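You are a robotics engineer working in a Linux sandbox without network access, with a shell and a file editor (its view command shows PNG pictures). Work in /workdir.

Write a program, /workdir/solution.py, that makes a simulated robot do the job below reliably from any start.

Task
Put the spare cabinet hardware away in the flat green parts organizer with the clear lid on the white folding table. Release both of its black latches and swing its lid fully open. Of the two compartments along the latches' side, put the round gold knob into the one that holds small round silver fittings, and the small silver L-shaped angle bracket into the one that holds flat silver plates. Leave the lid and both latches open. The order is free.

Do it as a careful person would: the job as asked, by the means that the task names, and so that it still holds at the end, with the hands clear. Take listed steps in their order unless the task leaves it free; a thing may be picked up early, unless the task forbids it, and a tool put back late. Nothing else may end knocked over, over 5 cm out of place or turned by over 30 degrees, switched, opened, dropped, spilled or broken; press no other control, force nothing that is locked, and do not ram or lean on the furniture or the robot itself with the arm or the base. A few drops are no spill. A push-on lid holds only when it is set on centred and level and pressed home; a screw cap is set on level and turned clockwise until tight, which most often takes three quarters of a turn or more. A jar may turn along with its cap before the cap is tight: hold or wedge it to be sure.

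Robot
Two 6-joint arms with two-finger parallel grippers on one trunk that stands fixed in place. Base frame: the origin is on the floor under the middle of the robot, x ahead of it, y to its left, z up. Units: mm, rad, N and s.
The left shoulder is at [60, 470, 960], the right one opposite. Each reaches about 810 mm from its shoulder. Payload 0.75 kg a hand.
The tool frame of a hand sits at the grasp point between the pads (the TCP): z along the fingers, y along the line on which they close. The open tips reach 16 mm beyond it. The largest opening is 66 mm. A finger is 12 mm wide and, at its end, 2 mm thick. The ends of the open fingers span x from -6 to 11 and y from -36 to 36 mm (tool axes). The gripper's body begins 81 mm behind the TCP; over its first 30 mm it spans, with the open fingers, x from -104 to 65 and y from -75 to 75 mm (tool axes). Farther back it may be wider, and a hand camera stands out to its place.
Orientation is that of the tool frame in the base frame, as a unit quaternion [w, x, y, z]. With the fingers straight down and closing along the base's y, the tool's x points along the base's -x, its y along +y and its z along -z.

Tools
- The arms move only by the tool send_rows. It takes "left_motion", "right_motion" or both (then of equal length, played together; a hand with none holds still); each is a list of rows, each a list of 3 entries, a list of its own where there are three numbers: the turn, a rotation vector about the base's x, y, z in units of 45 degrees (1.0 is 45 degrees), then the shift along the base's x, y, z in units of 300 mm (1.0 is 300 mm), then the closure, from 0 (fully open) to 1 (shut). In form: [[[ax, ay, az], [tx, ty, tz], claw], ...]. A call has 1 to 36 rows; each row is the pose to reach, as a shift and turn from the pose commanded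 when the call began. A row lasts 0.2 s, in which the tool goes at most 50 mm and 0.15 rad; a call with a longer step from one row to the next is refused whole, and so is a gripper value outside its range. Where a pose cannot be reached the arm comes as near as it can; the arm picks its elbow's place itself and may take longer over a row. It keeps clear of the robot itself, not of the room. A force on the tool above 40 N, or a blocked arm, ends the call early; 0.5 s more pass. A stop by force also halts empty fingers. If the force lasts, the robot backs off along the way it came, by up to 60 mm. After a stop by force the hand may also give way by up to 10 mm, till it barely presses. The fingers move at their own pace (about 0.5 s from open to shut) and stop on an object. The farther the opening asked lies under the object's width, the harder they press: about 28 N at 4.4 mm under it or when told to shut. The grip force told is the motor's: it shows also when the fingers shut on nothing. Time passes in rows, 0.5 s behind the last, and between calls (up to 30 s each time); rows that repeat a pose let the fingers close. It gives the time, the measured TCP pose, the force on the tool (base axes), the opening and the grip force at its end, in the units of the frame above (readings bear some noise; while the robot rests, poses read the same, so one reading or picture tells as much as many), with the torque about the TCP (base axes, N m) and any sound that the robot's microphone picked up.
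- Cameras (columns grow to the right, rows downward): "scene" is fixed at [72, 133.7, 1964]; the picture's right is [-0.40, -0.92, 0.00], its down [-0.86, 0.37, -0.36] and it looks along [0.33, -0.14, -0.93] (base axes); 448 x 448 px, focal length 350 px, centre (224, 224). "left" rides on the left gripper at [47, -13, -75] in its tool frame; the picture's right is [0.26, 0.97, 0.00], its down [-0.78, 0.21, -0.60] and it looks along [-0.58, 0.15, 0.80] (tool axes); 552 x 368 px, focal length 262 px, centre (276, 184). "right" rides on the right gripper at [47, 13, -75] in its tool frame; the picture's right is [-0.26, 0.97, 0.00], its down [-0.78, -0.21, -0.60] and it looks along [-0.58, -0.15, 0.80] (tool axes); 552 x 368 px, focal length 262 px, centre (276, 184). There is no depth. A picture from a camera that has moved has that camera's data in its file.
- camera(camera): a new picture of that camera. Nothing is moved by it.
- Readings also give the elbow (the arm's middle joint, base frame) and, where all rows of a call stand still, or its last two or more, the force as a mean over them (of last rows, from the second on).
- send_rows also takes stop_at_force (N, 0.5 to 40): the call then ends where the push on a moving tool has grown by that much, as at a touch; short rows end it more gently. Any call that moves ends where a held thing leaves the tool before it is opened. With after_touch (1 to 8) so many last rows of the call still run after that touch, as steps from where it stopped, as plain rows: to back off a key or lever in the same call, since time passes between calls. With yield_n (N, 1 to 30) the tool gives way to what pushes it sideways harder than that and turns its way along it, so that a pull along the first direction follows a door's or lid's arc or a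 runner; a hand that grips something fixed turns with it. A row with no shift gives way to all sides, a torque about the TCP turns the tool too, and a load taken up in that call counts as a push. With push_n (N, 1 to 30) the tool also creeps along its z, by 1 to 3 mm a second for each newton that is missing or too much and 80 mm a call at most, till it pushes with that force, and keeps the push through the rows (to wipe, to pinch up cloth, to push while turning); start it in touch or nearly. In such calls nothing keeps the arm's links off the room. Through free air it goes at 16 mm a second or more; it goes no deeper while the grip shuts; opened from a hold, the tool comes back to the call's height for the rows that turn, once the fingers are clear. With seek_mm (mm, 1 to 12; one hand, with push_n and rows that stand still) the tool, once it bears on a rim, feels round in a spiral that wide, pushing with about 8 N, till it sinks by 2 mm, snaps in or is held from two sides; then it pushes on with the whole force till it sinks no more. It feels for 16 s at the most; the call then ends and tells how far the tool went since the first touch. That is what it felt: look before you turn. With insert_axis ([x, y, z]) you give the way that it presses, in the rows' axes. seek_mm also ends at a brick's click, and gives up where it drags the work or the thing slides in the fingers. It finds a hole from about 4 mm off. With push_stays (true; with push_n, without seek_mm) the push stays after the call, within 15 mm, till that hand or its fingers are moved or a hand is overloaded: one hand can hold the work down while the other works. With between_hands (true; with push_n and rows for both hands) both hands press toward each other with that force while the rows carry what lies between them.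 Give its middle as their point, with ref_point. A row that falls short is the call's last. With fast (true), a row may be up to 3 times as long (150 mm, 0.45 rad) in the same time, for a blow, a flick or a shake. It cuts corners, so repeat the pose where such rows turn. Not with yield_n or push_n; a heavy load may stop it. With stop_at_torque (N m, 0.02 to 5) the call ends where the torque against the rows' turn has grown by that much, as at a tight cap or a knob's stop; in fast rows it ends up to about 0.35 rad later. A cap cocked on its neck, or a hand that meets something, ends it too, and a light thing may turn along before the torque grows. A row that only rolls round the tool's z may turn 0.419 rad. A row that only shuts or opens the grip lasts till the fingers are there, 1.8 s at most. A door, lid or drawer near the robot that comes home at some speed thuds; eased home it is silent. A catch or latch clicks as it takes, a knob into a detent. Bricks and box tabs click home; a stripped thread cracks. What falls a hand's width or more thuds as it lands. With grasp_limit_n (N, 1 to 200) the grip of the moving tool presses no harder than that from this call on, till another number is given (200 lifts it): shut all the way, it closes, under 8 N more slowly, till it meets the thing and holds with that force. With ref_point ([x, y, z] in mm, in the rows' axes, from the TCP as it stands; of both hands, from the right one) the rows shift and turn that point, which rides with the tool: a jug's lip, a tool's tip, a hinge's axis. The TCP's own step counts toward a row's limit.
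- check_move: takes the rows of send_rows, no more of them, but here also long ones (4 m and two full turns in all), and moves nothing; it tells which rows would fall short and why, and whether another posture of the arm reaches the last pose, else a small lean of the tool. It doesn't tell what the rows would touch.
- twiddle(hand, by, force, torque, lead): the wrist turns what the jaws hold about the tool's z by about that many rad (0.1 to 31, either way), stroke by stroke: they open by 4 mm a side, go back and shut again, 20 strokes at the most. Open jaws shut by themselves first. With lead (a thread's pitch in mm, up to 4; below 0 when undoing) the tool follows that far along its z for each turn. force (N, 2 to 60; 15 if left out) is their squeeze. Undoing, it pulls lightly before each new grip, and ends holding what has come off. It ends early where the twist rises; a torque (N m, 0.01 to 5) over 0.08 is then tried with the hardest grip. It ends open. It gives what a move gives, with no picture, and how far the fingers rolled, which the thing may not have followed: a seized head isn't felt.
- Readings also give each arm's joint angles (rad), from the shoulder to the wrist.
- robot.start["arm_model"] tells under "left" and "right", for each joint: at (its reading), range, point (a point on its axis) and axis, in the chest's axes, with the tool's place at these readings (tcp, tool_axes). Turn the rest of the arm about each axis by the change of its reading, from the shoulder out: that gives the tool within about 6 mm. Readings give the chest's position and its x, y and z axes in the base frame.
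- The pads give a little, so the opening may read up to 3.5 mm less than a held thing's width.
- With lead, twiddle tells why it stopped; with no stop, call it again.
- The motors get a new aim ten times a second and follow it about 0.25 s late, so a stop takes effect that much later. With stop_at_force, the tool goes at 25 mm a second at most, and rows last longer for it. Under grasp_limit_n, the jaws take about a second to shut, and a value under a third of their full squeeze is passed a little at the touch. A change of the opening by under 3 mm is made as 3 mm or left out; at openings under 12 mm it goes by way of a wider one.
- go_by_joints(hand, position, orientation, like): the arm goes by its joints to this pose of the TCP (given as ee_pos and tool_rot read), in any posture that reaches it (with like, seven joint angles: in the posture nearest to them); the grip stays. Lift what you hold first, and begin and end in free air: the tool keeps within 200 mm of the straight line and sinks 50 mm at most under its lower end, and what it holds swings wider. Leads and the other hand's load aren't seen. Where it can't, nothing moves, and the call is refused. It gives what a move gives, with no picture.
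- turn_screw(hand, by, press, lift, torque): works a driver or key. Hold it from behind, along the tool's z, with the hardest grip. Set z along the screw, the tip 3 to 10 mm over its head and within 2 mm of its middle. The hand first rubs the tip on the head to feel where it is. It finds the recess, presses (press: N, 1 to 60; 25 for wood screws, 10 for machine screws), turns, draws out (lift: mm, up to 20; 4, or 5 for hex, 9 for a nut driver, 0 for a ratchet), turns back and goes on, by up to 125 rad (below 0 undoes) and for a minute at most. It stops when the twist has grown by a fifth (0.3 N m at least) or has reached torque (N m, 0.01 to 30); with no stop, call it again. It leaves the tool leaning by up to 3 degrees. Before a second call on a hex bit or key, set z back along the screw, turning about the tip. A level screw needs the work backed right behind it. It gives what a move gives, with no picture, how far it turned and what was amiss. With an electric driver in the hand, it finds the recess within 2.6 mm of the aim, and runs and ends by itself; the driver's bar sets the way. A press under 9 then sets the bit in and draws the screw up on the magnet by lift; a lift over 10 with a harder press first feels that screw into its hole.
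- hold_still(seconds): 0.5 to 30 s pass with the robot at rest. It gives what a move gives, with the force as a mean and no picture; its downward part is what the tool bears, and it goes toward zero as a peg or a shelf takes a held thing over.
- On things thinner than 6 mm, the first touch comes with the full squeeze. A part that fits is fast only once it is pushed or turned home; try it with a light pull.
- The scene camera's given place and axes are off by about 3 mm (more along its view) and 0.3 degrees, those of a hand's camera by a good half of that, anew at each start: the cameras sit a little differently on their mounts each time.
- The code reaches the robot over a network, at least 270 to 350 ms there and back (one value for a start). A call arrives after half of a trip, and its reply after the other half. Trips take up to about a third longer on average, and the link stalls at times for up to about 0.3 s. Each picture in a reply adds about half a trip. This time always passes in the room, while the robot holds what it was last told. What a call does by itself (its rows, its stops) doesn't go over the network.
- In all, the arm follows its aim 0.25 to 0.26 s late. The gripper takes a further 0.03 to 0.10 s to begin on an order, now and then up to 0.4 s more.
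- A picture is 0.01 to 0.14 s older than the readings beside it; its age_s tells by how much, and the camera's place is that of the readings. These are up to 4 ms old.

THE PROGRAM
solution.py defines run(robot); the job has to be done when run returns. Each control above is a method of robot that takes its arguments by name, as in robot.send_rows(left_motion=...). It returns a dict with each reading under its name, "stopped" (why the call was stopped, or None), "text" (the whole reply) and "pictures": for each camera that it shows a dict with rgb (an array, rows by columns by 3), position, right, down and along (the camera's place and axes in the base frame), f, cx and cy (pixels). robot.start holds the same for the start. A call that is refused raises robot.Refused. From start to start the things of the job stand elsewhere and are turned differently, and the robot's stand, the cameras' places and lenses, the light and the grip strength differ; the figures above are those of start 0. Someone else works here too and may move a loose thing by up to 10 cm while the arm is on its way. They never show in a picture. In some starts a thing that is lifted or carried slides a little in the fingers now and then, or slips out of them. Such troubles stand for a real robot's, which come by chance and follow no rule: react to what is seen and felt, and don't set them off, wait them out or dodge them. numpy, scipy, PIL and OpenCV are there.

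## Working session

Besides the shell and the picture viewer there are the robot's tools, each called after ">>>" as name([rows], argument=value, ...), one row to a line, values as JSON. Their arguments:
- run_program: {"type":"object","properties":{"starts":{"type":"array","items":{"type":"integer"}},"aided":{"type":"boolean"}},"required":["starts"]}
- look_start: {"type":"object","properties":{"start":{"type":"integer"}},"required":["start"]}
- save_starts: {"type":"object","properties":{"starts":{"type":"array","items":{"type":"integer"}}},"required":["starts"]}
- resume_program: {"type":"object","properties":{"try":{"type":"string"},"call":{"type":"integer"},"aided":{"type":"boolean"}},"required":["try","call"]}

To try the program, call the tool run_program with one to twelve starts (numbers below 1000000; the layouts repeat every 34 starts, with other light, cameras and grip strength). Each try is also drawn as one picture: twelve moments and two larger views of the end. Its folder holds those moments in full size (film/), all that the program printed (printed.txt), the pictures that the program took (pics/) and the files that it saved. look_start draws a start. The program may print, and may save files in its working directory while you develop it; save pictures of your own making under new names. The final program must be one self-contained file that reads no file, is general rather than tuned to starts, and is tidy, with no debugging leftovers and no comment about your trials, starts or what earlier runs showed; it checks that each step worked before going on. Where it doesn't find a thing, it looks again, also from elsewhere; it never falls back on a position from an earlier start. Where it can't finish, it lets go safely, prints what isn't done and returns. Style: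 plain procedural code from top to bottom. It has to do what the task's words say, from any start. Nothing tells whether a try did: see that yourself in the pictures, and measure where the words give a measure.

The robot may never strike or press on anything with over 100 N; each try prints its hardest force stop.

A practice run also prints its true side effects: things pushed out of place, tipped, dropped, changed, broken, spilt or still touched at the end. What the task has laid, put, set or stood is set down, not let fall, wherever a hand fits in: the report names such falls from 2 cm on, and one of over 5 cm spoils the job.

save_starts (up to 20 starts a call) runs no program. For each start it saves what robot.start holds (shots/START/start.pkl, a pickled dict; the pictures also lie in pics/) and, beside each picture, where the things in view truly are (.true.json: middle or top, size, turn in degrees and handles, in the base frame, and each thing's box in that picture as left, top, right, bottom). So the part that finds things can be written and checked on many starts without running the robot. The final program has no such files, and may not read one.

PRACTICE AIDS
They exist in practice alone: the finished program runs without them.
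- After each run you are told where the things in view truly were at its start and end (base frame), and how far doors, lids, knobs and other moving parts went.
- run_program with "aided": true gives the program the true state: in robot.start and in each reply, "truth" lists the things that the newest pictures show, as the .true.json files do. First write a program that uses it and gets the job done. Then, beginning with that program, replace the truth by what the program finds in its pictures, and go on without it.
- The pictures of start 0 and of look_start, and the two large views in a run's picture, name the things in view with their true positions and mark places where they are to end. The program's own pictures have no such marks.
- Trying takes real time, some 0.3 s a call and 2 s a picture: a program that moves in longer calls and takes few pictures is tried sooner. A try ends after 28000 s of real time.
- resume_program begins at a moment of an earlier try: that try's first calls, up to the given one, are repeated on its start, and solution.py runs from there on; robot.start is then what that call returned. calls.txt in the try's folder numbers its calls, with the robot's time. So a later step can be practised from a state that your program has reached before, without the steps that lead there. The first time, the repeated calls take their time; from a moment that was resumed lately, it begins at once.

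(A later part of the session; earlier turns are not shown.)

```bash
cd /workdir; cat src/5_look.py src/6_latch.py src/7_lid.py
```

```text
def plan_view(hand, target, distance, near, toward=-Z, extra=None):
    """Joint angles, close to `near`, from which the hand's camera sees a point above its fingers."""
    place, axes = mount(hand)
    ray = axes @ unit([0, -0.36, 1])
    R = attitudes(80, 10, 18)
    sight = apply(R, ray)
    q = solve(hand, target - distance * sight - apply(R, place), R)
    cost = np.degrees(np.arccos(np.clip(sight @ toward, -1, 1))) ** 2 / 40 + 12 * norm(q - near) + strain(q)
    if extra is not None:
        cost = cost + extra(R)
    cost[np.isnan(cost)] = np.inf
    line = target - np.linspace(45, distance, 12)[:, None] * sight[:, None]
    k = first_that(cost, lambda i: (room_gap(hand, q[i], 66, all_boxes()) > 28)
                   & (arm_gap(hand, q[i], 66, other_arm(hand)) > 40) & (box_gap(line[i], all_boxes()).min(1) > 8))
    return None if k is None else q[k]


def park(hand):
    """Take the arm out of the scene camera's way."""
    if norm(joints(hand) - PARKED[hand]) > 0.15:
        travel(hand, PARKED[hand])


def shift_organizer(x, y, yaw):
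    now.origin, now.axes = now.origin + [x, y, 0], turn(Z, yaw) @ now.axes


def organizer_motions(pivot):
    return np.array([[0, 0, 0, *X], [0, 0, 0, *Y], [*Z, *np.cross(Z, pivot - now.origin)]])


def sight_from_above(view, doubt, model=None):
    """Correct the organizer's pose, known to `doubt` mm, by a scene picture. Returns the edge support."""
    spread, pivot = doubt * np.array([1, 1, 0.005]), at(0, 0, RIM)
    motions = np.vstack([spread[:, None] * organizer_motions(pivot), [0, 0, 0, *(4 * unit(pivot - view.eye))]])
    shares, quality = align(view, model or organizer_model(), pivot, motions)
    note('above', quality, shares)
    if quality > 0.45:
        shift_organizer(*(shares[:3] * spread))
    return quality


def sight(hand, doubt, models=None):
    """Correct the arm's error, and the organizer's pose, by the hand's camera. Returns the view, or None."""
    picture = now.robot.camera(camera=hand)["pictures"][hand]
    (p, R), (shifted, turned) = pose(hand), true_pose(hand, joints(hand) + 1e-4 * np.eye(6))
    arm = np.array([.004, .004, .004, .012, .012, .012, 1.5, 1.5, 1.5])
    if not now.calibrated[hand]:
        arm = np.array([.01, .01, .01, .04, .04, .04, 6, 6, 4])
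    spread = np.concatenate([arm, doubt * np.array([1, 1, 0.005])])
    motions = np.vstack([np.hstack([rotvec(turned @ R.T), shifted - p]) / -1e-4, -np.eye(6)[3:], organizer_motions(p)])
    view = view_of(hand, picture)
    fits = [align(view, model, p, spread[:, None] * motions) for model in models or [organizer_model()]]
    shares, quality = max(fits, key=lambda fit: fit[1])
    note('sight', hand, [f[1] for f in fits], shares)
    if quality < 0.42:
        return None
    change = shares * spread
    now.bias[hand], now.offset[hand] = now.bias[hand] + change[:6], now.offset[hand] + change[6:9]
    now.calibrated[hand] = True
    shift_organizer(*change[9:])
    return view_of(hand, picture)


def latch_angle(view, side):
    """How far a latch is open, by whether its hook still covers the lid and by its edges."""
    hook = at(*grid(np.arange(146, 153.0), side * LATCH_V + np.arange(-15, 16.0), [LID_TOP + 2]))
    hook = hook[in_sight(view, hook)]
    if len(hook) < 30:
        return None
    lid_like = view.light + 5 * cv2.GaussianBlur(view.green, (0, 0), 1)
    lid = np.median(sample(lid_like, project(view, hook - 16 * now.axes[:, 0])))
    covered = np.mean(sample(lid_like, project(view, hook)) < lid - 0.38)
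    case = [(CASE, shape) for shape in case_boxes() + lid_boxes(now.lid)[:1]]
    shifts = at(*grid(np.arange(-2, 2.1, 0.8), np.arange(-3, 3.1, 0.75), [0])) - now.origin
    angles, values = np.arange(0, 11, 2.5) if covered > 0.55 else np.arange(60, 10, -5.0), []
    for angle in angles:
        marks = outline(view, [(BLACK, shape) for shape in latch_boxes(side, angle)] + case)
        marks = SimpleNamespace(**{name: value[marks.kind == BLACK] for name, value in vars(marks).items()})
        values.append(support(view, marks, marks.points + shifts[:, None]).max() if len(marks.kind) > 8 else -1)
    note('angles', side, covered, np.round(values, 2).tolist())
    return angles[np.argmax(values)]


def off_organizer(points):
    return box_gap(points * [1, 1, 0] + [0, 0, 900], case_boxes()) > 5


def find_organizer(view):
    """Find the shut organizer anywhere in a scene picture."""
    spot, area = locate([view], ORGANIZER, lambda points: points[..., 0] > 0, 12, 1)
    fits = []
    for flip in (0, np.pi):
        now.origin, now.axes = frame_of(spot + [0, 0, 0, flip])
        fits.append((sight_from_above(view, 10), now.origin, now.axes))
    quality, now.origin, now.axes = max(fits, key=lambda fit: fit[0])
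    note('organizer', area, [f[0] for f in fits])
    return area > 15000 and quality > 0.5


def track(doubt):
    """Find the organizer again from above, after it may have moved by `doubt` mm."""
    for hand in HANDS:
        park(hand)
    view = look("scene")
    for factor in (1, 2, 4):
        if sight_from_above(view, doubt * factor) > 0.45:
            return view
    if now.lid > 5 or not find_organizer(view):
        raise Trouble("the organizer isn't found")
    return view


def survey(view, beside):
    """Find the table's near edge and the tall things on it."""
    x, y = np.meshgrid(np.arange(150, 450, 2.0), np.arange(-400, 400, 5.0))
    points = np.stack([x, y, 0 * x + TABLE], -1)
    seen = in_sight(view, points)
    white = (sample(tint(view, "white"), project(view, points)) * seen).sum(0) / (seen.sum(0) + 1)
    now.edge = x[0, np.argmax(white > 0.5 * np.median(white[-40:]))]
    spot, area = locate([view], DRIVER, off_organizer, 12, 3)
    now.driver = spot if area > 1000 else None
    spot, area = locate([view, beside], CUP, off_organizer, 3, 3)
    now.cup = spot if area > 2500 else None


# ---------------------------------------------------------------- the latches

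def calibrate(hand):
    """Learn a hand's error from a wide view of the organizer, once."""
    for distance in (300, 240, 360):
        if now.calibrated[hand]:
            return
        goal = plan_view(hand, at(110, 0, LID_TOP), distance, joints(hand))
        if goal is not None:
            travel(hand, goal, 0)
            sight(hand, 1)
    if not now.calibrated[hand]:
        raise Trouble(f"the {hand} hand's camera doesn't find the organizer")


def behind_lip(side, way, R):
    """Tool position with the fingertips on the lid, just behind a latch's hook."""
    return on_tip(at(LATCH_LIP, side * LATCH_V, LID_TOP) - 15 * way / (way @ now.axes[:, 0])[..., None], R)


def plan_spread(hand, side):
    """A tool attitude whose fingers open along the latch's way, the outer one a little off the lid."""
    heading, tilt, sense = grid(np.arange(-12, 13, 4), np.arange(-40, 41, 5), [0, 1])
    way = apply(turn(Z, np.radians(heading)), now.axes[:, 0])
    R = np.stack([np.cross(way, -Z), way, 0 * way - Z], -1) @ turn(Z, np.pi * sense)
    R = turn(np.cross(way, Z), np.radians(7)) @ turn(way, np.radians(tilt)) @ R
    p, gaze = behind_lip(side, way, R), apply(R, mount(hand)[1][:, 2])
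    q = solve(hand, np.stack([p + 60 * Z, p - 15 * Z, p + 62 * way - 20 * Z, p + 40 * way + 60 * Z], 1), R[:, None])
    cost = 0.012 * tilt ** 2 + 0.06 * heading ** 2 + strain(q).max(1) + np.abs(q[:, 0, 5] - joints(hand)[5])
    cost += 60 * np.maximum(gaze[:, 2] + 0.75, 0) + 4 * (1 + side * gaze @ now.axes[:, 1])
    cost[~continuous(q)] = np.inf
    k = first_that(cost, lambda i: room_gap(hand, q[i], 50, neighbour_boxes()).min(1) > 14)
    return None if k is None else SimpleNamespace(cost=cost[k], hand=hand, R=R[k], way=way[k])


def over_latch(plan, side, out):
    """Sight the organizer from above a latch and `out` mm outside it. Returns the view, or None."""
    goal = solve(plan.hand, behind_lip(side, plan.way, plan.R) + 60 * Z + out * plan.way, plan.R, 1)
    if np.isnan(goal).any():
        return None
    travel(plan.hand, goal, 0)
    angles = (0, 35, 60) if out else (now.latch[side],)
    return sight(plan.hand, 8, [organizer_model({**now.latch, side: angle}) for angle in angles])


def see_latch(plan, side):
    """Measure how far a latch is open."""
    for out in (40, 25, 10):
        view = over_latch(plan, side, out)
        angle = None if view is None else latch_angle(view, side)
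        if angle is not None:
            now.latch[side] = angle
            dump_latch(view, side, plan.hand)
            note('latch', side, angle)
            return
        track(12)
    raise Trouble("a latch can't be seen")


def lean_of(plan):
    return np.degrees(pose(plan.hand)[1][2, 1] * np.sign(plan.way @ plan.R[:, 1]))


def spread(plan, side, lean):
    """Bear on the lid with one finger and push the latch off with the other by opening the hand."""
    hand, axis = plan.hand, np.cross(plan.way, Z)
    reach(hand, behind_lip(side, plan.way, plan.R) + 5 * Z, plan.R, claw=1 - 13 / 66, exact=True)
    tell(hand, 'set %.1f' % lean_of(plan))
    done = nudge(hand, rows=7, **pressing(16))
    tell(hand, 'pressed %.1f' % lean_of(plan))
    for _ in range(3):
        if done and abs(lean - lean_of(plan)) > 0.6:
            done = nudge(hand, spin=np.radians(np.clip(2 * (lean - lean_of(plan)), -4, 5)) * axis, rows=3, **pressing(16))
            tell(hand, 'lean %.1f' % lean_of(plan))
    for opening in (26, 37, 48):
        if done:
            spin = np.radians(np.clip(lean - 0.06 * (opening - 26) - lean_of(plan), -2, 2)) * axis
            done = nudge(hand, 7 * plan.way, spin, 3, 1 - opening / 66, **pressing(16))
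            tell(hand, 'open %.1f' % lean_of(plan))
    spy(hand)
    if not done or width(hand) < 44:
        for _ in range(4):
            nudge(hand, np.cross(0.12 * axis, 15 * (plan.way + Z)), 0.12 * axis, 3, **pressing(14))
            tell(hand, 'lever %.1f' % lean_of(plan))
    rise(hand, 60)


def flatten(plan, side):
    """Push a latch that stands partly open on to its stop, with the shut fingertips behind its hook."""
    hand = plan.hand
    path = on_tip(at([166, 166, 180, 194, 184], side * LATCH_V, [990, 967, 962, 956, 970]), plan.R)
    reach(hand, path[0], plan.R, claw=1, exact=True)
    path = solve(hand, path, plan.R, 1)
    if follow(hand, path[1:-1]):
        settle(hand, path[-2], 2.5)
        tell(hand, 'flat')
        follow(hand, path[-1:])
    spy(hand)
    rise(hand, 50)


def take_turn(hand):
    park(OTHER[hand])
    calibrate(hand)


def open_latch(side):
    """Push a latch off the lid and on to its stop, until it is seen to be open."""
    leans, pushes = [6.5, 8, 5.5, 7.5, 6.5], 0
    for _ in range(10):
        plan = best_of(plan_spread(hand, side) for hand in HANDS)
        if plan is None:
            make_room()
            continue
        note('spread', side, plan.hand, plan.cost, tilt_of(plan.R))
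        take_turn(plan.hand)
        if over_latch(plan, side, 0) is None:
            track(12)
            continue
        if now.latch[side] > 10:
            flatten(plan, side)
            pushes += 1
        elif leans:
            spread(plan, side, leans.pop(0))
        see_latch(plan, side)
        if pushes and now.latch[side] >= 60 - 8 * pushes:
            return
    raise Trouble("a latch doesn't open")


# ---------------------------------------------------------------- the lid

TAB_PINCH, FULLY_OPEN = np.array([166.0, 0, 961]), 105


def on_lid(points, angles):
    """Where points (..., 3) of the shut lid are at each of the angles, as (..., angle, 3)."""
    return np.stack([origin + points @ axes.T for origin, axes in map(lid_frame, angles)], -2)


def lid_angle(view, angles):
    """The angle at which a picture shows the lid's tab; None if it shows it at none of them."""
    values, shifts = [], now.axes[:, 1] * np.arange(-8, 8.1, 2)[:, None, None]
    for angle in angles:
        marks = outline(view, [(TAB, lid_boxes(angle)[1])])
        values.append(support(view, marks, marks.points + shifts, 0.8).max() if len(marks.kind) > 25 else 0)
    k = np.argmax(values - 0.005 * np.abs(angles - now.lid))
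    note('lid angle', angles[k], values[k], angles[np.argmax(values)], max(values))
    return angles[k] if values[k] > 0.55 else None


def see_lid(hand, doubt):
    """Measure the lid's angle, from above or else with a hand's camera."""
    angles = np.arange(max(now.lid - doubt, 0), min(now.lid + doubt, FULLY_OPEN + 3), 0.5)
    angle = lid_angle(track(10), angles)
    for distance in (280, 380, 200):
        if angle is None:
            target = on_lid(TAB_PINCH, [now.lid])[0]
            goal = plan_view(hand, target, distance, joints(hand), unit(target - SHOULDER[hand] - 400 * Z))
            if goal is not None:
                travel(hand, goal, 0)
                angle = lid_angle(look(hand), angles)
    return angle


def plan_lift(hand):
    """A way to pinch the lid's tab across its width, which nearly fills the open hand, and raise it.

    The hand comes down rolled: one finger passes the tab's end wide and moves up to it, then the other one follows.
    """
    tilt, lead, sense, steps = grid(np.arange(10, 65, 6), [-1, 1], [-1, 1], [0, 1, 2])
    out, across = now.axes[:, 0], now.axes[:, 1]
    level = tool_axes(np.arctan2(sense * across[1], sense * across[0]), np.radians(sense * tilt))
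    aside, back = lead[:, None] * across, -level[:, :, 2]
    rolled = turn(np.cross(back, aside), np.radians(15)) @ level
    R = np.stack([rolled] * 4 + [level] * 8, 1)
    angles = np.linspace(0, [20, 28, 36], 6).T
    tab = np.array([on_lid(TAB_PINCH, row) for row in angles])[steps]
    wide, high = np.array([[7, 7, 7, -2, -2], [60, 14, -7, -7, -9]])[:, :, None]
    finger = tab[:, :1] + (30 + wide) * aside[:, None] + high * back[:, None] + 1.5 * out
    way_in = finger - 33 * (lead * sense)[:, None, None] * R[:, :5, :, 1] - apply(R[:, :5], TIP)
    p = tab - 10 * back[:, None] - apply(level, TIP)[:, None]
    p = np.concatenate([way_in, p, p[:, -1:] + 18 * back[:, None] + 22 * unit(tab[:, -1:] - at(*LID_HINGE))], 1)
    q = solve(hand, p, R)
    cost = 0.008 * (tilt - 24) ** 2 + strain(q).max(1) + 4 * (2 - steps) + np.abs(q[:, 0, 5] - joints(hand)[5])
    cost += 20 * np.maximum(apply(rolled, mount(hand)[1][:, 2])[:, 2] + 0.5, 0)
    k = np.flatnonzero(continuous(q))
    gap = np.minimum(room_gap(hand, q[k], 66, neighbour_boxes(45), FINGERS).min(1) - 8,
                     room_gap(hand, q[k, :6], 66, case_boxes() + lid_boxes(0), FINGERS).min(1) - 6)
    if not np.any(gap > 0):
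        return None
    cost[k] += np.where(gap > 0, np.maximum(12 - gap, 0), np.inf)
    k = k[np.argmin(cost[k])]
    return plan_of(hand, cost[k], p[k], R[k], last=angles[steps[k], -1], tilt=tilt[k], roll=lead[k])


def lift(plan):
    """Pinch the tab, raise it and let it go."""
    hand = plan.hand
    travel(hand, path_of(plan)[0], 0)
    if sight(hand, 6) is None:
        return
    follow(hand, path_of(plan)[1:2])
    sight(hand, 2)
    path, held = path_of(plan), True
    for q in path[1:6]:
        if held:
            follow(hand, q[None])
            settle(hand, q, 2.5)
            p, R = true_pose(hand, q)
            held = (p - pose(hand)[0]) @ R[:, 2] < 6
            tell(hand, 'to tab')
    spy(hand)
    if held:
        grip(hand, 0, grasp_limit_n=16)
        held = 44 < width(hand) < 62
        tell(hand, 'pinch')
    if held:
        follow(hand, path[6:-1])
        tell(hand, 'raised')
        now.lid = plan.last if width(hand) > 30 else now.lid
    grip(hand, 66, grasp_limit_n=200)
    if held:
        follow(hand, path[-1:])
    else:
        reach(hand, pose(hand)[0] - 50 * pose(hand)[1][:, 2])
    spy(hand)


def plan_swing(hand, last=FULLY_OPEN):
    """A way to push the partly open lid on to an angle, from inside with the shut fingertips."""
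    angles = np.linspace(min(now.lid, 80) - 9, last, 9)
    R = attitudes(105, 15, 6)
    k, u, v, share = grid(range(len(R)), [70, 120], [-85, 0, 85], [0, 0.5, 1])
    keep = tilt_of(R)[k] > 40
    k, u, v, share = k[keep], u[keep], v[keep], share[keep]
    R = turn(-now.axes[:, 1], np.radians(share[:, None] * (angles - last))) @ R[k, None]
    into = (R[..., 2] * np.array([lid_frame(angle)[1][:, 2] for angle in angles])).sum(-1)
    keep = into.min(1) > -0.05
    R, u, v = R[keep], u[keep], v[keep]
    tips = on_lid(np.stack([u, v, 0 * u + 950], -1), angles)
    tips = np.concatenate([tips[:, :1] - 60 * R[:, :1, :, 2], tips], 1)
    R = np.concatenate([R[:, :1], R], 1)
    p = tips - apply(R, TIP)
    q = solve(hand, p, R)
    cost = 0.2 * (120 - u) + 0.05 * np.abs(v) + strain(q).max(1) + 3 * norm(np.diff(q, axis=1)).sum(1)
    cost += 4 * norm(q[:, 0] - PARKED[hand]) + 0.1 * np.maximum(150 - (tips - 215 * R[..., 2])[..., 0].min(1), 0)
    cost[~continuous(q)] = np.inf

    def clear(i):
        gap = room_gap(hand, q[i], 0, neighbour_boxes(45) + organizer_boxes()[:-2]).min(1) - 20
        gap = np.minimum(gap, room_gap(hand, q[i, :2], 0, lid_boxes(now.lid)).min(1) - 20)
        for step, angle in enumerate(angles):
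            gap = np.minimum(gap, room_gap(hand, q[i, step + 1], 0, lid_boxes(angle), FINGERS) - 10)
        return gap > 0

    k = first_that(cost, clear, most=1200)
    return None if k is None else plan_of(hand, cost[k], p[k], R[k], last=last, u=u[k], v=v[k])


def swing(plan):
    """Push the lid over, and come back the same way."""
    hand, path = plan.hand, path_of(plan)
    travel(hand, path[0], 1)
    if follow(hand, path[1:]):
        settle(hand, path[-1], 4)
    p, R = pose(hand)
    tip = (p + R @ TIP - at(*LID_HINGE)) @ now.axes
    now.lid = np.clip(np.degrees(np.arctan2(tip[2], tip[0])), now.lid, FULLY_OPEN)
    tell(hand, 'swung %.1f' % np.degrees(np.arctan2(tip[2], tip[0])))
    spy('scene')
    anchor(hand)
    follow(hand, path[np.nanargmin(norm(path - joints(hand)))::-1])


def open_lid():
    """Raise the lid by its tab and push it over, until it is seen to be fully open."""
    last = FULLY_OPEN - 0.5
    for _ in range(9):
        shut = now.lid < 12
        plan = best_of(plan_lift(hand) if shut else plan_swing(hand, last) for hand in HANDS)
        if plan is None:
            make_room()
            continue
        note('lift' if shut else 'swing', plan.hand, plan.cost, *[(k, getattr(plan, k)) for k in ('tilt', 'roll', 'last', 'u', 'v') if hasattr(plan, k)])
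        take_turn(plan.hand)
        if shut:
            lift(plan)
        else:
            swing(plan)
        angle = see_lid(plan.hand, 45)
        now.lid = min(now.lid if angle is None else angle, FULLY_OPEN)
        if now.lid >= FULLY_OPEN - 2:
            return
        if now.lid < 12:
            make_room()
        elif not shut:
            last = min(last + min(FULLY_OPEN - now.lid, 4), FULLY_OPEN + 6)
    raise Trouble("the lid doesn't open")
```

```bash
cd /workdir; cat src/8_carry.py src/9a_room.py src/9b_main.py src/x_off.py dev/all.py dev/lg2.sh
```

```text
# ---------------------------------------------------------------- the knob and the bracket

def loose_things():
    """The two things to put away: their looks, their bounds, and where and how they are pinched."""
    knob = SimpleNamespace(name="knob", shape=KNOB, turns=1, low=np.array([-13, -13, 0]), high=np.array([13, 13, 27]),
                           grip=np.array([0, 0, 23]), ways=24, width=31, opening=56, rest=6, spot=None, side=1)
    bracket = SimpleNamespace(name="bracket", shape=BRACKET, turns=12, low=np.array([-20, -15, 0]), high=np.array([20, 15, 40]),
                              grip=np.array([-19, 0, 27]), ways=2, width=2, opening=28, rest=12, spot=None, side=-1)
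    return [knob, bracket]


def thing_box(thing):
    return box(thing.spot[:3], turn(Z, thing.spot[3]), thing.low, thing.high)


def other_things(thing):
    return [thing_box(other) for other in now.things if other is not thing and other.spot is not None]


def standing(thing, spot):
    """The thing as it would be at another spot."""
    return SimpleNamespace(**{**vars(thing), "spot": spot})


def spot_in(view, thing, radius):
    """Look for a thing in a picture, within a radius of where it was. Returns whether it is found."""
    level = TABLE if thing.spot is None else thing.spot[2]

    def allowed(points):
        near = norm(points[..., :2] - (now.origin if thing.spot is None else thing.spot)[:2]) < radius
        return near & (points[..., 0] > now.edge - 15) & (off_organizer(points) | (level > TABLE))

    spot, area = locate([view], thing.shape, allowed, thing.turns, 8, level)
    note('spot', thing.name, spot, area)
    if area > 170:
        thing.spot = spot if thing.turns > 1 or thing.spot is None else np.append(spot[:3], thing.spot[3])
    return area > 170


def find(thing, view):
    """Find a thing in a scene picture, or else by sweeping the table with the hands' cameras."""
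    if spot_in(view, thing, 350 if thing.spot is None else 130):
        return
    places = [] if thing.spot is None else [thing.spot[:3]] * 2
    places += [np.array([now.edge + x, y, TABLE]) for y in (200, 380, 20, -160, -340, -520) for x in (70, 230)]
    for k, place in enumerate(places):
        hand = "left" if place[1] > -60 else "right"
        take_turn(hand)
        goal = plan_view(hand, place, 230 + 60 * (k % 2), joints(hand))
        if goal is not None:
            travel(hand, goal, 0)
            if spot_in(look(hand), thing, 2000):
                return
    raise Trouble(f"the {thing.name} isn't found")


def plan_grasp(hand, thing, tilt, others):
    """A way to come down on a thing with the fingers leaning by `tilt` about the line on which they close."""
    heading, lean = grid(np.arange(thing.ways) * 2 * np.pi / thing.ways, [0, -12, 12])
    R = tool_axes(thing.spot[3] + heading, np.radians(tilt)) @ turn(X, np.radians(lean))
    back = -R[:, :, 2]
    p = placed(thing.grip, thing.spot) + np.stack([50 * back + 25 * Z, 40 * back, 0 * back, 0 * back + 55 * Z], 1)
    q = solve(hand, p, R[:, None])
    cost = strain(q).max(1) + np.abs(q[:, 0, 5]) + 3 * np.abs(q[:, 0, 3]) + 8 * np.maximum(q[:, 0, 4] - 1.7, 0)
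    k = np.flatnonzero(continuous(q))
    tall = neighbour_boxes()[1:] + (organizer_boxes() if thing.spot[2] == TABLE else [])
    gap = np.minimum(room_gap(hand, q[k], thing.opening, tall + others).min(1) - 4,
                     room_gap(hand, q[k], thing.opening, neighbour_boxes(35) + organizer_boxes(), FINGERS).min(1) - 6)
    if not np.any(gap > 0):
        return None
    cost[k] += np.where(gap > 0, np.maximum(14 - gap, 0), np.inf) + 0.7 * np.abs(lean[k])
    k = k[np.argmin(cost[k])]
    return SimpleNamespace(cost=cost[k], hand=hand, p=p[k], R=R[k])


def plan_release(grasp, thing, goal, others):
    """A way to set a grasped thing down upright on one of a goal's places."""
    hand, boxes = grasp.hand, goal.boxes + others
    corners = block(thing.low + 3 * Z, thing.high) @ turn(Z, thing.spot[3]).T
    k, yaw = grid(range(len(goal.places)), np.radians(np.arange(0, 360, 15)))
    spin, places = turn(Z, yaw), goal.places[k]
    R = spin @ grasp.R
    back = np.array([45, 20, 0])[:, None] * (Z - R[:, None, :, 2])
    p = (places + apply(spin, placed(thing.grip, thing.spot) - thing.spot[:3]))[:, None] + back
    q = solve(hand, p, R[:, None])
    cost = goal.dislike[k] + strain(q).max(1) + np.abs(q[:, 0, 5]) + 3 * np.abs(q[:, 0, 3])
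    cost[~continuous(q)] = np.inf
    held = (places[:, None] + corners @ inverse(spin))[:, None] + back[:, :, None]

    def clear(i):
        return ((room_gap(hand, q[i], thing.width + 14, boxes).min(1) > 7) & (box_gap(held[i], boxes).min((1, 2)) > 9)
                & (room_gap(hand, q[i], thing.width + 14, neighbour_boxes(35) + goal.below, FINGERS).min(1) > 8))

    k = first_that(cost, clear)
    return None if k is None else plan_of(hand, cost[k], p[k], R[k], spot=np.append(places[k], thing.spot[3] + yaw[k]))


def plan_carry(thing, goal, others):
    """The cheapest pair of a grasp and a release."""
    best = None
    for tilt in sorted(range(-48, 49, 8), key=abs):
        for hand in HANDS:
            cost = 0.012 * tilt ** 2
            grasp = plan_grasp(hand, thing, tilt, others) if best is None or cost < best.cost else None
            release = grasp and plan_release(grasp, thing, goal, others)
            if release:
                cost += grasp.cost + release.cost
                best = best_of([best, SimpleNamespace(cost=cost, hand=hand, grasp=grasp, release=release, tilt=tilt)])
    return best


def compartment(thing):
    """The goal of setting a thing into its compartment, if may be beside what lies there."""
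    u, v, drop = grid([-24, 0, 24], [-14, 0, 14], [0, 10, 24])
    walls = [([-166, -121], [3, 121]), ([3, -3], [153, 3]), ([3, 111], [153, 121]), ([3, -121], [153, -111]),
             ([146, -121], [153, 121])]
    walls = [box(now.origin, now.axes, low + [TABLE], high + [RIM]) for low, high in walls]
    return SimpleNamespace(places=at(74.5 + u, 57 * thing.side + v, FLOOR + thing.rest + drop), below=[],
                           dislike=0.2 * np.hypot(u, v) + 0.05 * drop ** 2 + 0.03 * np.abs(u * v),
                           boxes=walls + organizer_boxes()[1:] + neighbour_boxes()[1:])


def lid_top():
    """The goal of setting a thing on the shut lid, where both hands get at it."""
    places = at(*grid(np.arange(-120, 101, 30), np.arange(-84, 85, 28), [LID_TOP]))
    dislike = np.max([norm(places - SHOULDER[hand]) for hand in HANDS], 0) / 3
    return SimpleNamespace(places=places, dislike=dislike - dislike.min(), boxes=neighbour_boxes()[1:], below=organizer_boxes())


def table_place(place):
    return SimpleNamespace(places=place[None], dislike=np.zeros(1), boxes=organizer_boxes() + neighbour_boxes()[1:], below=[])


def pick(thing, grasp):
    """Close in on a thing by the hand's camera, pinch it and lift it. Returns whether it is in the hand."""
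    hand, planned = grasp.hand, thing.spot

    def path():
        spin = turn(Z, thing.spot[3] - planned[3])
        return solve(hand, (grasp.p - planned[:3]) @ spin.T + thing.spot[:3], spin @ grasp.R, 1)

    travel(hand, path()[0], 1 - thing.opening / 66)
    for step in (1, 2):
        if not spot_in(look(hand), thing, 110 if step == 1 else 25):
            find(thing, track(4))
            return False
        if norm(thing.spot[:3] - planned[:3]) > 14 or np.cos(thing.spot[3] - planned[3]) < 0.93 or np.isnan(path()).any():
            return False
        if step == 2:
            settle(hand, path()[1])
        follow(hand, np.linspace(joints(hand), path()[step], 3)[1:])
        settle(hand, path()[step], 2.5)
    tell(hand, 'at thing')
    grip(hand, 0)
    tell(hand, 'gripped')
    now.loaded[hand], there = True, pose(hand)
    follow(hand, path()[3:])
    now.loaded[hand] &= holds(hand, thing, there)
    if not now.loaded[hand]:
        anchor(hand)
        follow(hand, path()[2:3])
        grip(hand, thing.opening)
        follow(hand, path()[1::-1])
    return now.loaded[hand]


def holds(hand, thing, grasp_pose):
    """Whether a thing has come up with the hand: it fills the fingers, or looks as it did when it was pinched."""
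    if thing.width > 6:
        return width(hand) > 8
    view, (p, R), (place, axes) = look(hand), grasp_pose, mount(hand)
    view.eye, view.axes = p + R @ place, R @ axes
    _, area = locate([view], thing.shape, lambda points: norm(points[..., :2] - thing.spot[:2]) < 20, thing.turns, 2, thing.spot[2])
    note('holds', area)
    return area > 80


def put(thing, release):
    """Take the held thing to its place and let go of it there. Returns whether it got there."""
    hand = release.hand
    travel(hand, path_of(release)[0])
    if now.loaded[hand] and release.spot[2] > TABLE:
        sight(hand, 2)
    path = path_of(release)
    for q in path:
        if now.loaded[hand] and follow(hand, q[None]):
            settle(hand, q, 2.5)
    arrived, now.loaded[hand] = now.loaded[hand], False
    tell(hand, 'put')
    if arrived:
        grip(hand, max(thing.width, width(hand)) + 14)
        thing.spot = release.spot
    anchor(hand)
    follow(hand, path[1::-1] if arrived else joints(hand)[None])
    spy(hand)
    return arrived


def carry(thing, goal_of):
    """Take a thing to a goal. Returns False if no hand can."""
    for _ in range(8):
        plan = plan_carry(thing, goal_of(), other_things(thing))
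        if plan is None:
            return False
        note('carry', thing.name, plan.hand, plan.cost, plan.tilt, plan.release.spot)
        take_turn(plan.hand)
        if pick(thing, plan.grasp):
            if put(thing, plan.release):
                return True
            find(thing, track(4))
    raise Trouble(f"the {thing.name} can't be picked up")


# ---------------------------------------------------------------- making room

GYRATION = 125.0
OPEN = dict(lid=FULLY_OPEN, latch={-1: 60, 1: 60})


def offset_to(origin, axes):
    """Shift, and turn in degrees, from the organizer's pose to another one."""
    return origin - now.origin, np.degrees(rotvec(axes @ now.axes.T)[2])


def plan_drag(hand, origin, axes):
    """A point by which a hand can draw the organizer toward a pose: on the shut lid, or else on a divider."""
    if now.lid < 12:
        u, v, z = grid(np.arange(-125, 126, 25), np.arange(-90, 91, 30), [LID_TOP])
        R = attitudes(40, 10, 8)
        i, k = grid(range(len(u)), range(len(R)))
        R = R[k]
    else:
        u, v, z = np.array([[u, 0, 926] for u in (-70, -35, 35, 70, 110)] + [[-2, v, 926] for v in (-75, -35, 35, 75)]).T
        i, tilt, sense = grid(range(len(u)), np.radians(np.arange(-40, 41, 10)), [0, np.pi])
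        R = tool_axes(rotvec(now.axes)[2] + sense + np.pi / 2 * (v[i] == 0), tilt)
    shift, yaw = offset_to(origin, axes)
    start = at(u, v, z)
    way, arm = origin + np.stack([u, v, z], -1) @ axes.T - start, start - at(0, 0, z)
    spin = np.cross(arm, way)[:, 2] / (GYRATION ** 2 + norm(arm) ** 2)
    slide = way - spin[:, None] * np.cross(Z, arm)
    cost = np.hypot(norm(slide - shift), GYRATION * (spin - np.radians(yaw))) - 0.03 * (arm * unit(way + 1e-6)).sum(-1)
    cost[np.minimum(start, start + way)[:, 0] < now.edge + 15] = np.inf
    p = on_tip(np.stack([start + 55 * Z, start, start + way, start + way + 55 * Z], 1)[i], R[:, None])
    q = solve(hand, p, R[:, None])
    cost = cost[i] + 0.004 * tilt_of(R) ** 2 + strain(q).max(1) + np.abs(q[:, 0, 5] - joints(hand)[5])
    cost[~continuous(q)] = np.inf
    k = first_that(cost, lambda j: (room_gap(hand, q[j], 30, neighbour_boxes()).min(1) > 18)
                   & (room_gap(hand, q[j, :2], 30, organizer_boxes(), FINGERS).min(1) > 10))
    return None if k is None else plan_of(hand, cost[k], p[k], R[k], way=way[i[k]], slide=slide[i[k]], spin=spin[i[k]])


def drag(plan):
    """Press on the lid, or pinch a divider, and move the hand until it has gone the planned way."""
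    hand, shut = plan.hand, now.lid < 12
    options = pressing(9) if shut else {}
    travel(hand, path_of(plan)[0], 1 if shut else 1 - 30 / 66)
    follow(hand, path_of(plan, 4 * Z)[1:2])
    nudge(hand, rows=6, claw=1, **options)
    goal = pose(hand)[0] + plan.way
    tell(hand, 'drag')
    for _ in range(4):
        left = (goal - pose(hand)[0]) * [1, 1, 0]
        if norm(left) < 2.5 or not nudge(hand, left, rows=int(norm(left) / 8) + 2, **options):
            break
    tell(hand, 'dragged')
    if not shut:
        nudge(hand, rows=2, claw=1 - 30 / 66)
    shift_organizer(*plan.slide[:2], plan.spin)
    rise(hand, 55)


def slide(origin, axes):
    """Slide the organizer over the table to a pose."""
    for _ in range(5):
        shift, yaw = offset_to(origin, axes)
        note('slide left', shift @ now.axes, yaw)
        plan = best_of(plan_drag(hand, origin, axes) for hand in HANDS) if norm(shift) > 5 or abs(yaw) > 2.5 else None
        if plan is None:
            return
        take_turn(plan.hand)
        drag(plan)
        track(8)
        spy('scene')


def cost_of(plans):
    plan = best_of(plans)
    return np.inf if plan is None else plan.cost


def standing_costs():
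    """Costs of the organizer's pose as such: near the tall things, the table's edge, or far from its home."""
    rim = at(*grid(np.arange(-166, 175, 17), np.arange(-121, 122, 22), [900, 960]))
    gap = box_gap(rim, neighbour_boxes()[1:]).min()
    yield np.inf if gap < 4 else max(14 - gap, 0)
    lid = on_lid(np.stack(grid(np.arange(-160, 170, 12), np.arange(-120, 121, 12), [LID_TOP]), -1), [FULLY_OPEN])
    gap = box_gap(lid, neighbour_boxes()[1:]).min()
    yield 1.2 * max(22 - gap, 0) + 6 * max(8 - gap, 0)
    yield 3 * max(now.edge + 75 - now.origin[0], 0)
    shift, yaw = offset_to(*now.home)
    yield 0.5 * max(norm(shift) - 30, 0) + max(abs(yaw) - 15, 0)


def release_cost(thing, hand):
    """Least cost for a hand of setting a thing into its compartment, wherever it may come from."""
    best = np.inf
    for tilt in (0, 16, -16, 32, -32, 40, -40):
        if 0.012 * tilt ** 2 < best:
            grasp = SimpleNamespace(hand=hand, R=tool_axes(thing.spot[3], np.radians(tilt)))
            best = min(best, 0.012 * tilt ** 2 + cost_of([plan_release(grasp, thing, compartment(thing), [])]))
    return best


def working_costs():
    """Costs of the steps that are left, with the organizer where it stands."""
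    yield from standing_costs()
    for side in now.latch:
        if now.latch[side] < 45:
            yield 2 * max(now.edge - 12 - at(130, side * LATCH_V, 0)[0], 0)
            yield cost_of(plan_spread(hand, side) for hand in HANDS)
    if now.lid < 12:
        yield cost_of(plan_lift(hand) for hand in HANDS)
    for thing in now.things:
        yield supposing(lambda: min(release_cost(thing, hand) + 25 * (norm(thing.spot[:3] - SHOULDER[hand]) > 640)
                                    for hand in HANDS), **OPEN)
    if now.lid < FULLY_OPEN - 3:
        yield supposing(lambda: 0.2 * cost_of(plan_swing(hand) for hand in HANDS), lid=max(now.lid, 20))


def best_pose(costs):
    """The pose near its home at which some costs, and that of sliding the organizer there, are least."""
    def total(origin, axes, bound):
        shift, yaw = offset_to(origin, axes)
        value = 12 * (origin is not now.origin) + 0.12 * norm(shift) + 0.4 * abs(yaw)

        def add_up(value=value):
            for cost in costs():
                value += cost
                if value >= bound:
                    break
            return value

        return value if value >= bound else supposing(add_up, origin=origin, axes=axes)

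    best = total(now.origin, now.axes, np.inf), now.origin, now.axes
    rounds = [(grid([0, 22, 38, 56], np.arange(0, 360, 45), [0, -14, 14, -28, 28]), now.home),
              (grid([0, 9], np.arange(0, 360, 60), [0, -6, 6]), None)]
    for moves, centre in rounds:
        origin, axes = centre or best[1:]
        for distance, heading, yaw in sorted(zip(*moves), key=lambda move: abs(move[2])):
            if distance or not heading:
                trial = origin + distance * turn(Z, np.radians(heading)) @ axes[:, 0], turn(Z, np.radians(yaw)) @ axes
                best = min(best, (total(*trial, best[0]), *trial), key=lambda found: found[0])
    note('best pose', best[0], (best[1] - now.home[0]) @ now.home[1], np.degrees(rotvec(best[2] @ now.home[1].T)[2]))
    return best[1:]


def table_views(hand):
    """Close views of the table on a hand's own side; they are taken once."""
    if hand not in now.table_views:
        now.table_views[hand] = []
        take_turn(hand)
        for x in (120, 250):
            goal = plan_view(hand, np.array([now.edge + x, SHOULDER[hand][1], TABLE]), 380, joints(hand),
                             extra=lambda R: 60 * np.abs(apply(R, mount(hand)[1][:, 0])[:, 0]))
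            if goal is not None:
                travel(hand, goal, 0)
                now.table_views[hand].append(look(hand))
    return now.table_views[hand]


def bare_places(views):
    """Places on the table, how far from bare it looks round each, and how far away large unknown things are."""
    x, y = np.meshgrid(np.arange(now.edge - 20, now.edge + 480, 3.0), np.arange(-900, 900, 3.0))
    points = np.stack([x, y, 0 * x + TABLE], -1)
    known = [(centre, axes, half + 20, 0) for centre, axes, half, _ in organizer_boxes() + neighbour_boxes()[1:]]
    disc = cv2.getStructuringElement(cv2.MORPH_ELLIPSE, (19, 19))
    marked, large = np.full(x.shape, np.nan), np.zeros(x.shape, np.uint8)
    for view in views:
        pixels = project(view, points)
        seen = in_sight(view, points) & np.isinf(ray_depths(view, pixels.reshape(-1, 2), known).min(-1)).reshape(x.shape)
        light, coloured = sample(view.light, pixels), 1 - sample(tint(view, "white"), pixels)
        rough = np.abs(cv2.GaussianBlur(light, (0, 0), 0.7) - cv2.GaussianBlur(light, (0, 0), 4))
        marked = np.where(seen, np.fmax(marked, np.maximum(coloured, np.clip(rough / 0.06 - 0.5, 0, 1))), marked)
        large |= cv2.morphologyEx(np.uint8(seen & (coloured > 0.9) & (x > now.edge + 30)), cv2.MORPH_OPEN, disc)
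    marked = cv2.filter2D(np.nan_to_num(marked, nan=1), -1, disc / disc.sum())
    apart = 3 * cv2.distanceTransform(1 - large, cv2.DIST_L2, 3)
    return points[::5, ::5].reshape(-1, 3), marked[::5, ::5].ravel(), apart[::5, ::5].ravel()


def delivery_cost(thing, others, final):
    """Cost of putting a thing away once the organizer is in its final state, which must leave the thing alone."""
    def question():
        corners = placed(block(thing.low, thing.high), thing.spot)
        if thing.spot[2] > TABLE or box_gap(corners, case_boxes()).min() < 14:
            return np.inf
        return cost_of([plan_carry(thing, compartment(thing), others)])

    return supposing(question, **final)


def better_place(thing, view, final):
    """A bare place on the table from which a thing can be put away, and what it costs."""
    releases = {hand: supposing(lambda: release_cost(thing, hand), **final) for hand in HANDS}
    hands = [hand for hand in HANDS if releases[hand] < min(releases.values()) + 25]
    places, marked, apart = bare_places([view] + [close for hand in hands for close in table_views(hand)])
    dump('place', view=view, thing=thing, final=final)
    others = other_things(thing)
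    room = np.minimum(box_gap(places + 70 * Z, organizer_boxes()), box_gap(places + 20 * Z, others) - 10)
    room = np.minimum(room, supposing(lambda: box_gap(places + 70 * Z, organizer_boxes()), **final))
    over = supposing(lambda: box_gap(places + 220 * Z, organizer_boxes() + neighbour_boxes()[1:]), **final)
    cost = (150 * marked + 0.5 * np.maximum(70 - room, 0) + 0.3 * np.maximum(110 - over, 0) + 0.4 * np.maximum(130 - apart, 0)
            + 0.4 * np.maximum(now.edge + 65 - places[:, 0], 0) + 0.03 * norm(places - thing.spot[:3]))
    cost[(marked > 0.2) | (room < 40) | (places[:, 0] < now.edge + 35)] = np.inf
    least = cost + np.min([releases[hand] + 0.2 * np.maximum(norm(places - SHOULDER[hand]) - 540, 0) for hand in HANDS], 0)
    best = np.inf, None
    for _ in range(16):
        k = np.argmin(least)
        if least[k] >= best[0]:
            break
        yaws = (0, np.pi / 2)[:min(thing.turns, 2)]
        value = cost[k] + min(delivery_cost(standing(thing, np.append(places[k], yaw)), others, final) for yaw in yaws)
        value += 25 * (plan_carry(thing, table_place(places[k]), others) is None)
        best = min(best, (value, places[k]), key=lambda found: found[0])
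        least[norm(places - places[k]) < 40] = np.inf
    note('better place', thing.name, *best)
    return best


def back_off(thing):
    """Slide the organizer away from a thing that it keeps the hands from."""
    def costs():
        yield next(standing_costs())
        yield np.inf if box_gap(placed(block(thing.low, thing.high), thing.spot), case_boxes()).min() < 10 else 0
        if now.lid < 12:
            yield 2 * cost_of(plan_grasp(hand, thing, tilt, other_things(thing)) for hand in HANDS for tilt in (0, -16, 16))
        else:
            yield from standing_costs()
            yield cost_of([plan_carry(thing, compartment(thing), other_things(thing))])

    slide(*best_pose(costs))


def clear_away(thing, final):
    """Move a thing that would be in the organizer's way, or out of reach, to a better place."""
    for _ in range(4):
        cost = delivery_cost(thing, other_things(thing), final)
        note('delivery', thing.name, cost)
        if cost < 50:
            return
        value, place = better_place(thing, track(4), final)
        if value >= cost:
            return
        if not carry(thing, lambda: table_place(place)) and (thing.spot[2] > TABLE or not carry(thing, lid_top)):
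            back_off(thing)


def make_room():
    """Bring the organizer, and the things beside it, to where the steps that are left can be done."""
    view = track(8)
    for thing in now.things:
        find(thing, view)
    origin, axes = best_pose(working_costs)
    if now.lid < 12:
        for thing in now.things:
            clear_away(thing, dict(origin=origin, axes=axes, **OPEN))
    slide(origin, axes)


# ---------------------------------------------------------------- the job

def seen_floor(view, side):
    """Points just over a front compartment's floor that a picture shows past the walls."""
    points = at(*grid(np.arange(20, 131, 2.0), side * np.arange(16, 99, 2.0), [FLOOR + 8]))
    rim = (on_level(view, project(view, points), RIM) - at(74.5, 57 * side, RIM)) @ now.axes
    return points[in_sight(view, points) & np.all(np.abs(rim[:, :2]) < [71, 54], -1)]


def tell_compartments(view):
    """The plates cover much more of their compartment's floor with silver than the round fittings do."""
    silver = {}
    for side in (-1, 1):
        shine = sample(view.light - 3 * view.green, project(view, seen_floor(view, side)))
        silver[side] = np.percentile(shine, 78) - np.percentile(shine, 45) if len(shine) > 300 else 0
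    knob, bracket = now.things
    bracket.side = max(silver, key=silver.get)
    knob.side = -bracket.side
    note('silver', silver[-1], silver[1])


def put_away(thing):
    for _ in range(4):
        if carry(thing, lambda: compartment(thing)):
            thing.away = True
            return
        back_off(thing)
    raise Trouble(f"no hand can bring the {thing.name} to its compartment")


def set_back():
    """Slide the organizer back toward where it stood, if it has got too far from there."""
    def costs():
        yield from standing_costs()
        shift, yaw = offset_to(*now.home)
        yield 10 * max(norm(shift) - 34, 0) + 10 * max(abs(yaw) - 20, 0)

    shift, yaw = offset_to(*now.home)
    note('home', shift @ now.axes, yaw)
    if norm(shift) > 42 or abs(yaw) > 24:
        slide(*best_pose(costs))


def set_up(robot):
    now.robot, now.reading = robot, robot.start
    now.offset, now.bias = ({hand: np.zeros(size) for hand in HANDS} for size in (3, 6))
    now.adrift, now.loaded, now.calibrated = (dict.fromkeys(HANDS, False) for _ in range(3))
    now.aim, now.claw = {hand: joints(hand) for hand in HANDS}, dict.fromkeys(HANDS, 0.0)
    now.latch, now.lid, now.things, now.table_views = {-1: 0.0, 1: 0.0}, 0.0, loose_things(), {}


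def do_job():
    views = {camera: view_of(camera, picture) for camera, picture in now.robot.start["pictures"].items()}
    if not find_organizer(views["scene"]):
        raise Trouble("the organizer isn't found")
    survey(views["scene"], views["left"])
    now.home = now.origin, now.axes
    tell_compartments(track(4))
    make_room()
    for side in (1, -1):
        open_latch(side)
    make_room()
    open_lid()
    view = track(4)
    tell_compartments(view)
    for thing in now.things:
        find(thing, view)
    for thing in sorted(now.things, key=lambda thing: delivery_cost(thing, other_things(thing), {})):
        put_away(thing)
    track(4)
    set_back()
import json
print=builtins.print
def layout(i):
    class Rb: start=pickle.load(open(f'/workdir/shots/{i}/start.pkl','rb'))
    begin(Rb)
    r={'truth':json.load(open(f'/workdir/shots/{i}/pics/000_scene.true.json'))['things']}
    now.origin,now.axes=true_org(r); now.latch={-1:0.,1:0.}; now.lid=0
    d=truth(r,'impact driver')
    now.driver=None
    if d: now.driver=np.array(d['centre'][:2]+[TABLE,np.radians(d['yaw'])])
    else: now.driver=np.array({4:[430,-200],6:[380,-150],12:[380,-50],18:[430,-100]}.get(i%34,[0,0])+[TABLE,.1745])
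    r0={'truth':json.load(open(f'/workdir/shots/{i%34}/pics/000_scene.true.json'))['things']}
    if not d and truth(r0,'impact driver'): d=truth(r0,'impact driver'); now.driver=np.array(d['centre'][:2]+[TABLE,np.radians(d['yaw'])])
    now.cup=np.array(truth(r0,'green parts cup')['centre'][:2]+[TABLE,0.]); now.edge=now.cup[0]-76
    return r

def load(run,name):
    """Set the state of a saved picture; returns (camera, picture, reply)."""
    r=pickle.load(open(f'/workdir/runs/{run}/{name}.pkl','rb')); now.reading=r['state']; c=list(r['pictures'])[0]
    return c,r['pictures'][c],r
def draw(view,marks,pts=None,s=2,extra=None):
    im=rgb_of(view); im=cv2.resize(im,None,fx=s,fy=s,interpolation=cv2.INTER_CUBIC)
    px=project(view,marks.points if pts is None else pts)
    for p,k in zip(px,marks.kind): cv2.circle(im,tuple(np.round(((p+.5)*s-.5)*8).astype(int).tolist()),7,[(255,0,0),(255,0,255),(0,0,255),(255,255,0),(255,0,0)][k],-1,shift=3)
    if extra: cv2.putText(im,extra,(5,20),0,0.6,(255,255,0),2)
    return im
def sheet(ims,cols,out='/workdir/dev/m.png',scale=1):
    h=max(i.shape[0] for i in ims); w=max(i.shape[1] for i in ims); W=np.zeros((h*((len(ims)+cols-1)//cols),w*cols,3),'uint8')
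    for k,i in enumerate(ims): W[k//cols*h:k//cols*h+i.shape[0],k%cols*w:k%cols*w+i.shape[1]]=i
    Image.fromarray(cv2.resize(W,None,fx=scale,fy=scale,interpolation=cv2.INTER_AREA)).save(out)

def rgb_of(view):
    g=view.light+view.green*2/3; m=view.light-view.green/3
    return np.clip(np.exp(np.stack([m+view.warm/2,g,m-view.warm/2],-1))*230-20,0,255).astype('uint8')
def wrap(a): return (a+180)%360-180
def true_things(r):
    k,b=loose_things()
    for t,n in((k,'brass cabinet knob'),(b,'angle bracket')):
        x=truth(r,n); t.spot=np.array(x['centre'][:2]+[TABLE,np.radians(x['yaw'])])
    k.side,b.side=1,-1
    return [k,b]
def load_pic(run,name,width_=66):
    """State from a run's own picture (hand camera): joints by IK of the pose as read."""
    hand=name.split('_')[1]; j=json.load(open(f'/workdir/runs/{run}/pics/{name}.json'))
    j=j.get('camera',j) if isinstance(j.get('camera'),dict) else j
    pic={k:np.array(j[k]) if isinstance(j[k],list) else j[k] for k in j}; pic['rgb']=np.array(Image.open(f'/workdir/runs/{run}/pics/{name}.png').convert('RGB'))
    return hand,pic

def undump(f):
    import os
    d=pickle.load(open(f,'rb')); un=lambda v:SimpleNamespace(**{k:(x.astype('float32') if getattr(x,'size',0)>999 else x) for k,x in vars(v).items()})
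    class Rb: start=pickle.load(open(os.path.dirname(f)+'/start.pkl','rb'))
    vars(now).update(d['state']); now.robot=Rb; now.table_views={h:[un(v) for v in vs] for h,vs in now.table_views.items()}
    return {k:un(v) if hasattr(v,'light') else v for k,v in d.items()}
def dump(*a,**k): pass
import glob,time
exec(''.join(open(f).read() for f in sorted(glob.glob('/workdir/src/[0-9]*.py'))+['/workdir/src/x_aid.py','/workdir/src/x_off.py']))
#!/bin/bash
# lg2.sh run [extra grep -v pattern] [chars per start]
cd /workdir; dev/lg.sh $1 "sight|above|angles|^(set|pressed|lean|open) |spot|delivery|silver|organizer |slide left \[0. 0|${2:-zzz}" 130 | sed -E 's/ F \[[^]]*\]//; s/np\.(int|float)64//g; s/ lid -?0 moved//g; s/ moved//g; s/\.00//g; s/ 0\. \]/]/; s/ tip//; s/[(),'"'"']//g' | awk -v n=${3:-3000} 'BEGIN{RS="== "} NR>1{gsub(/\n+/,"; "); gsub(/  +/," "); print "== " substr($0,1,n)}'
```

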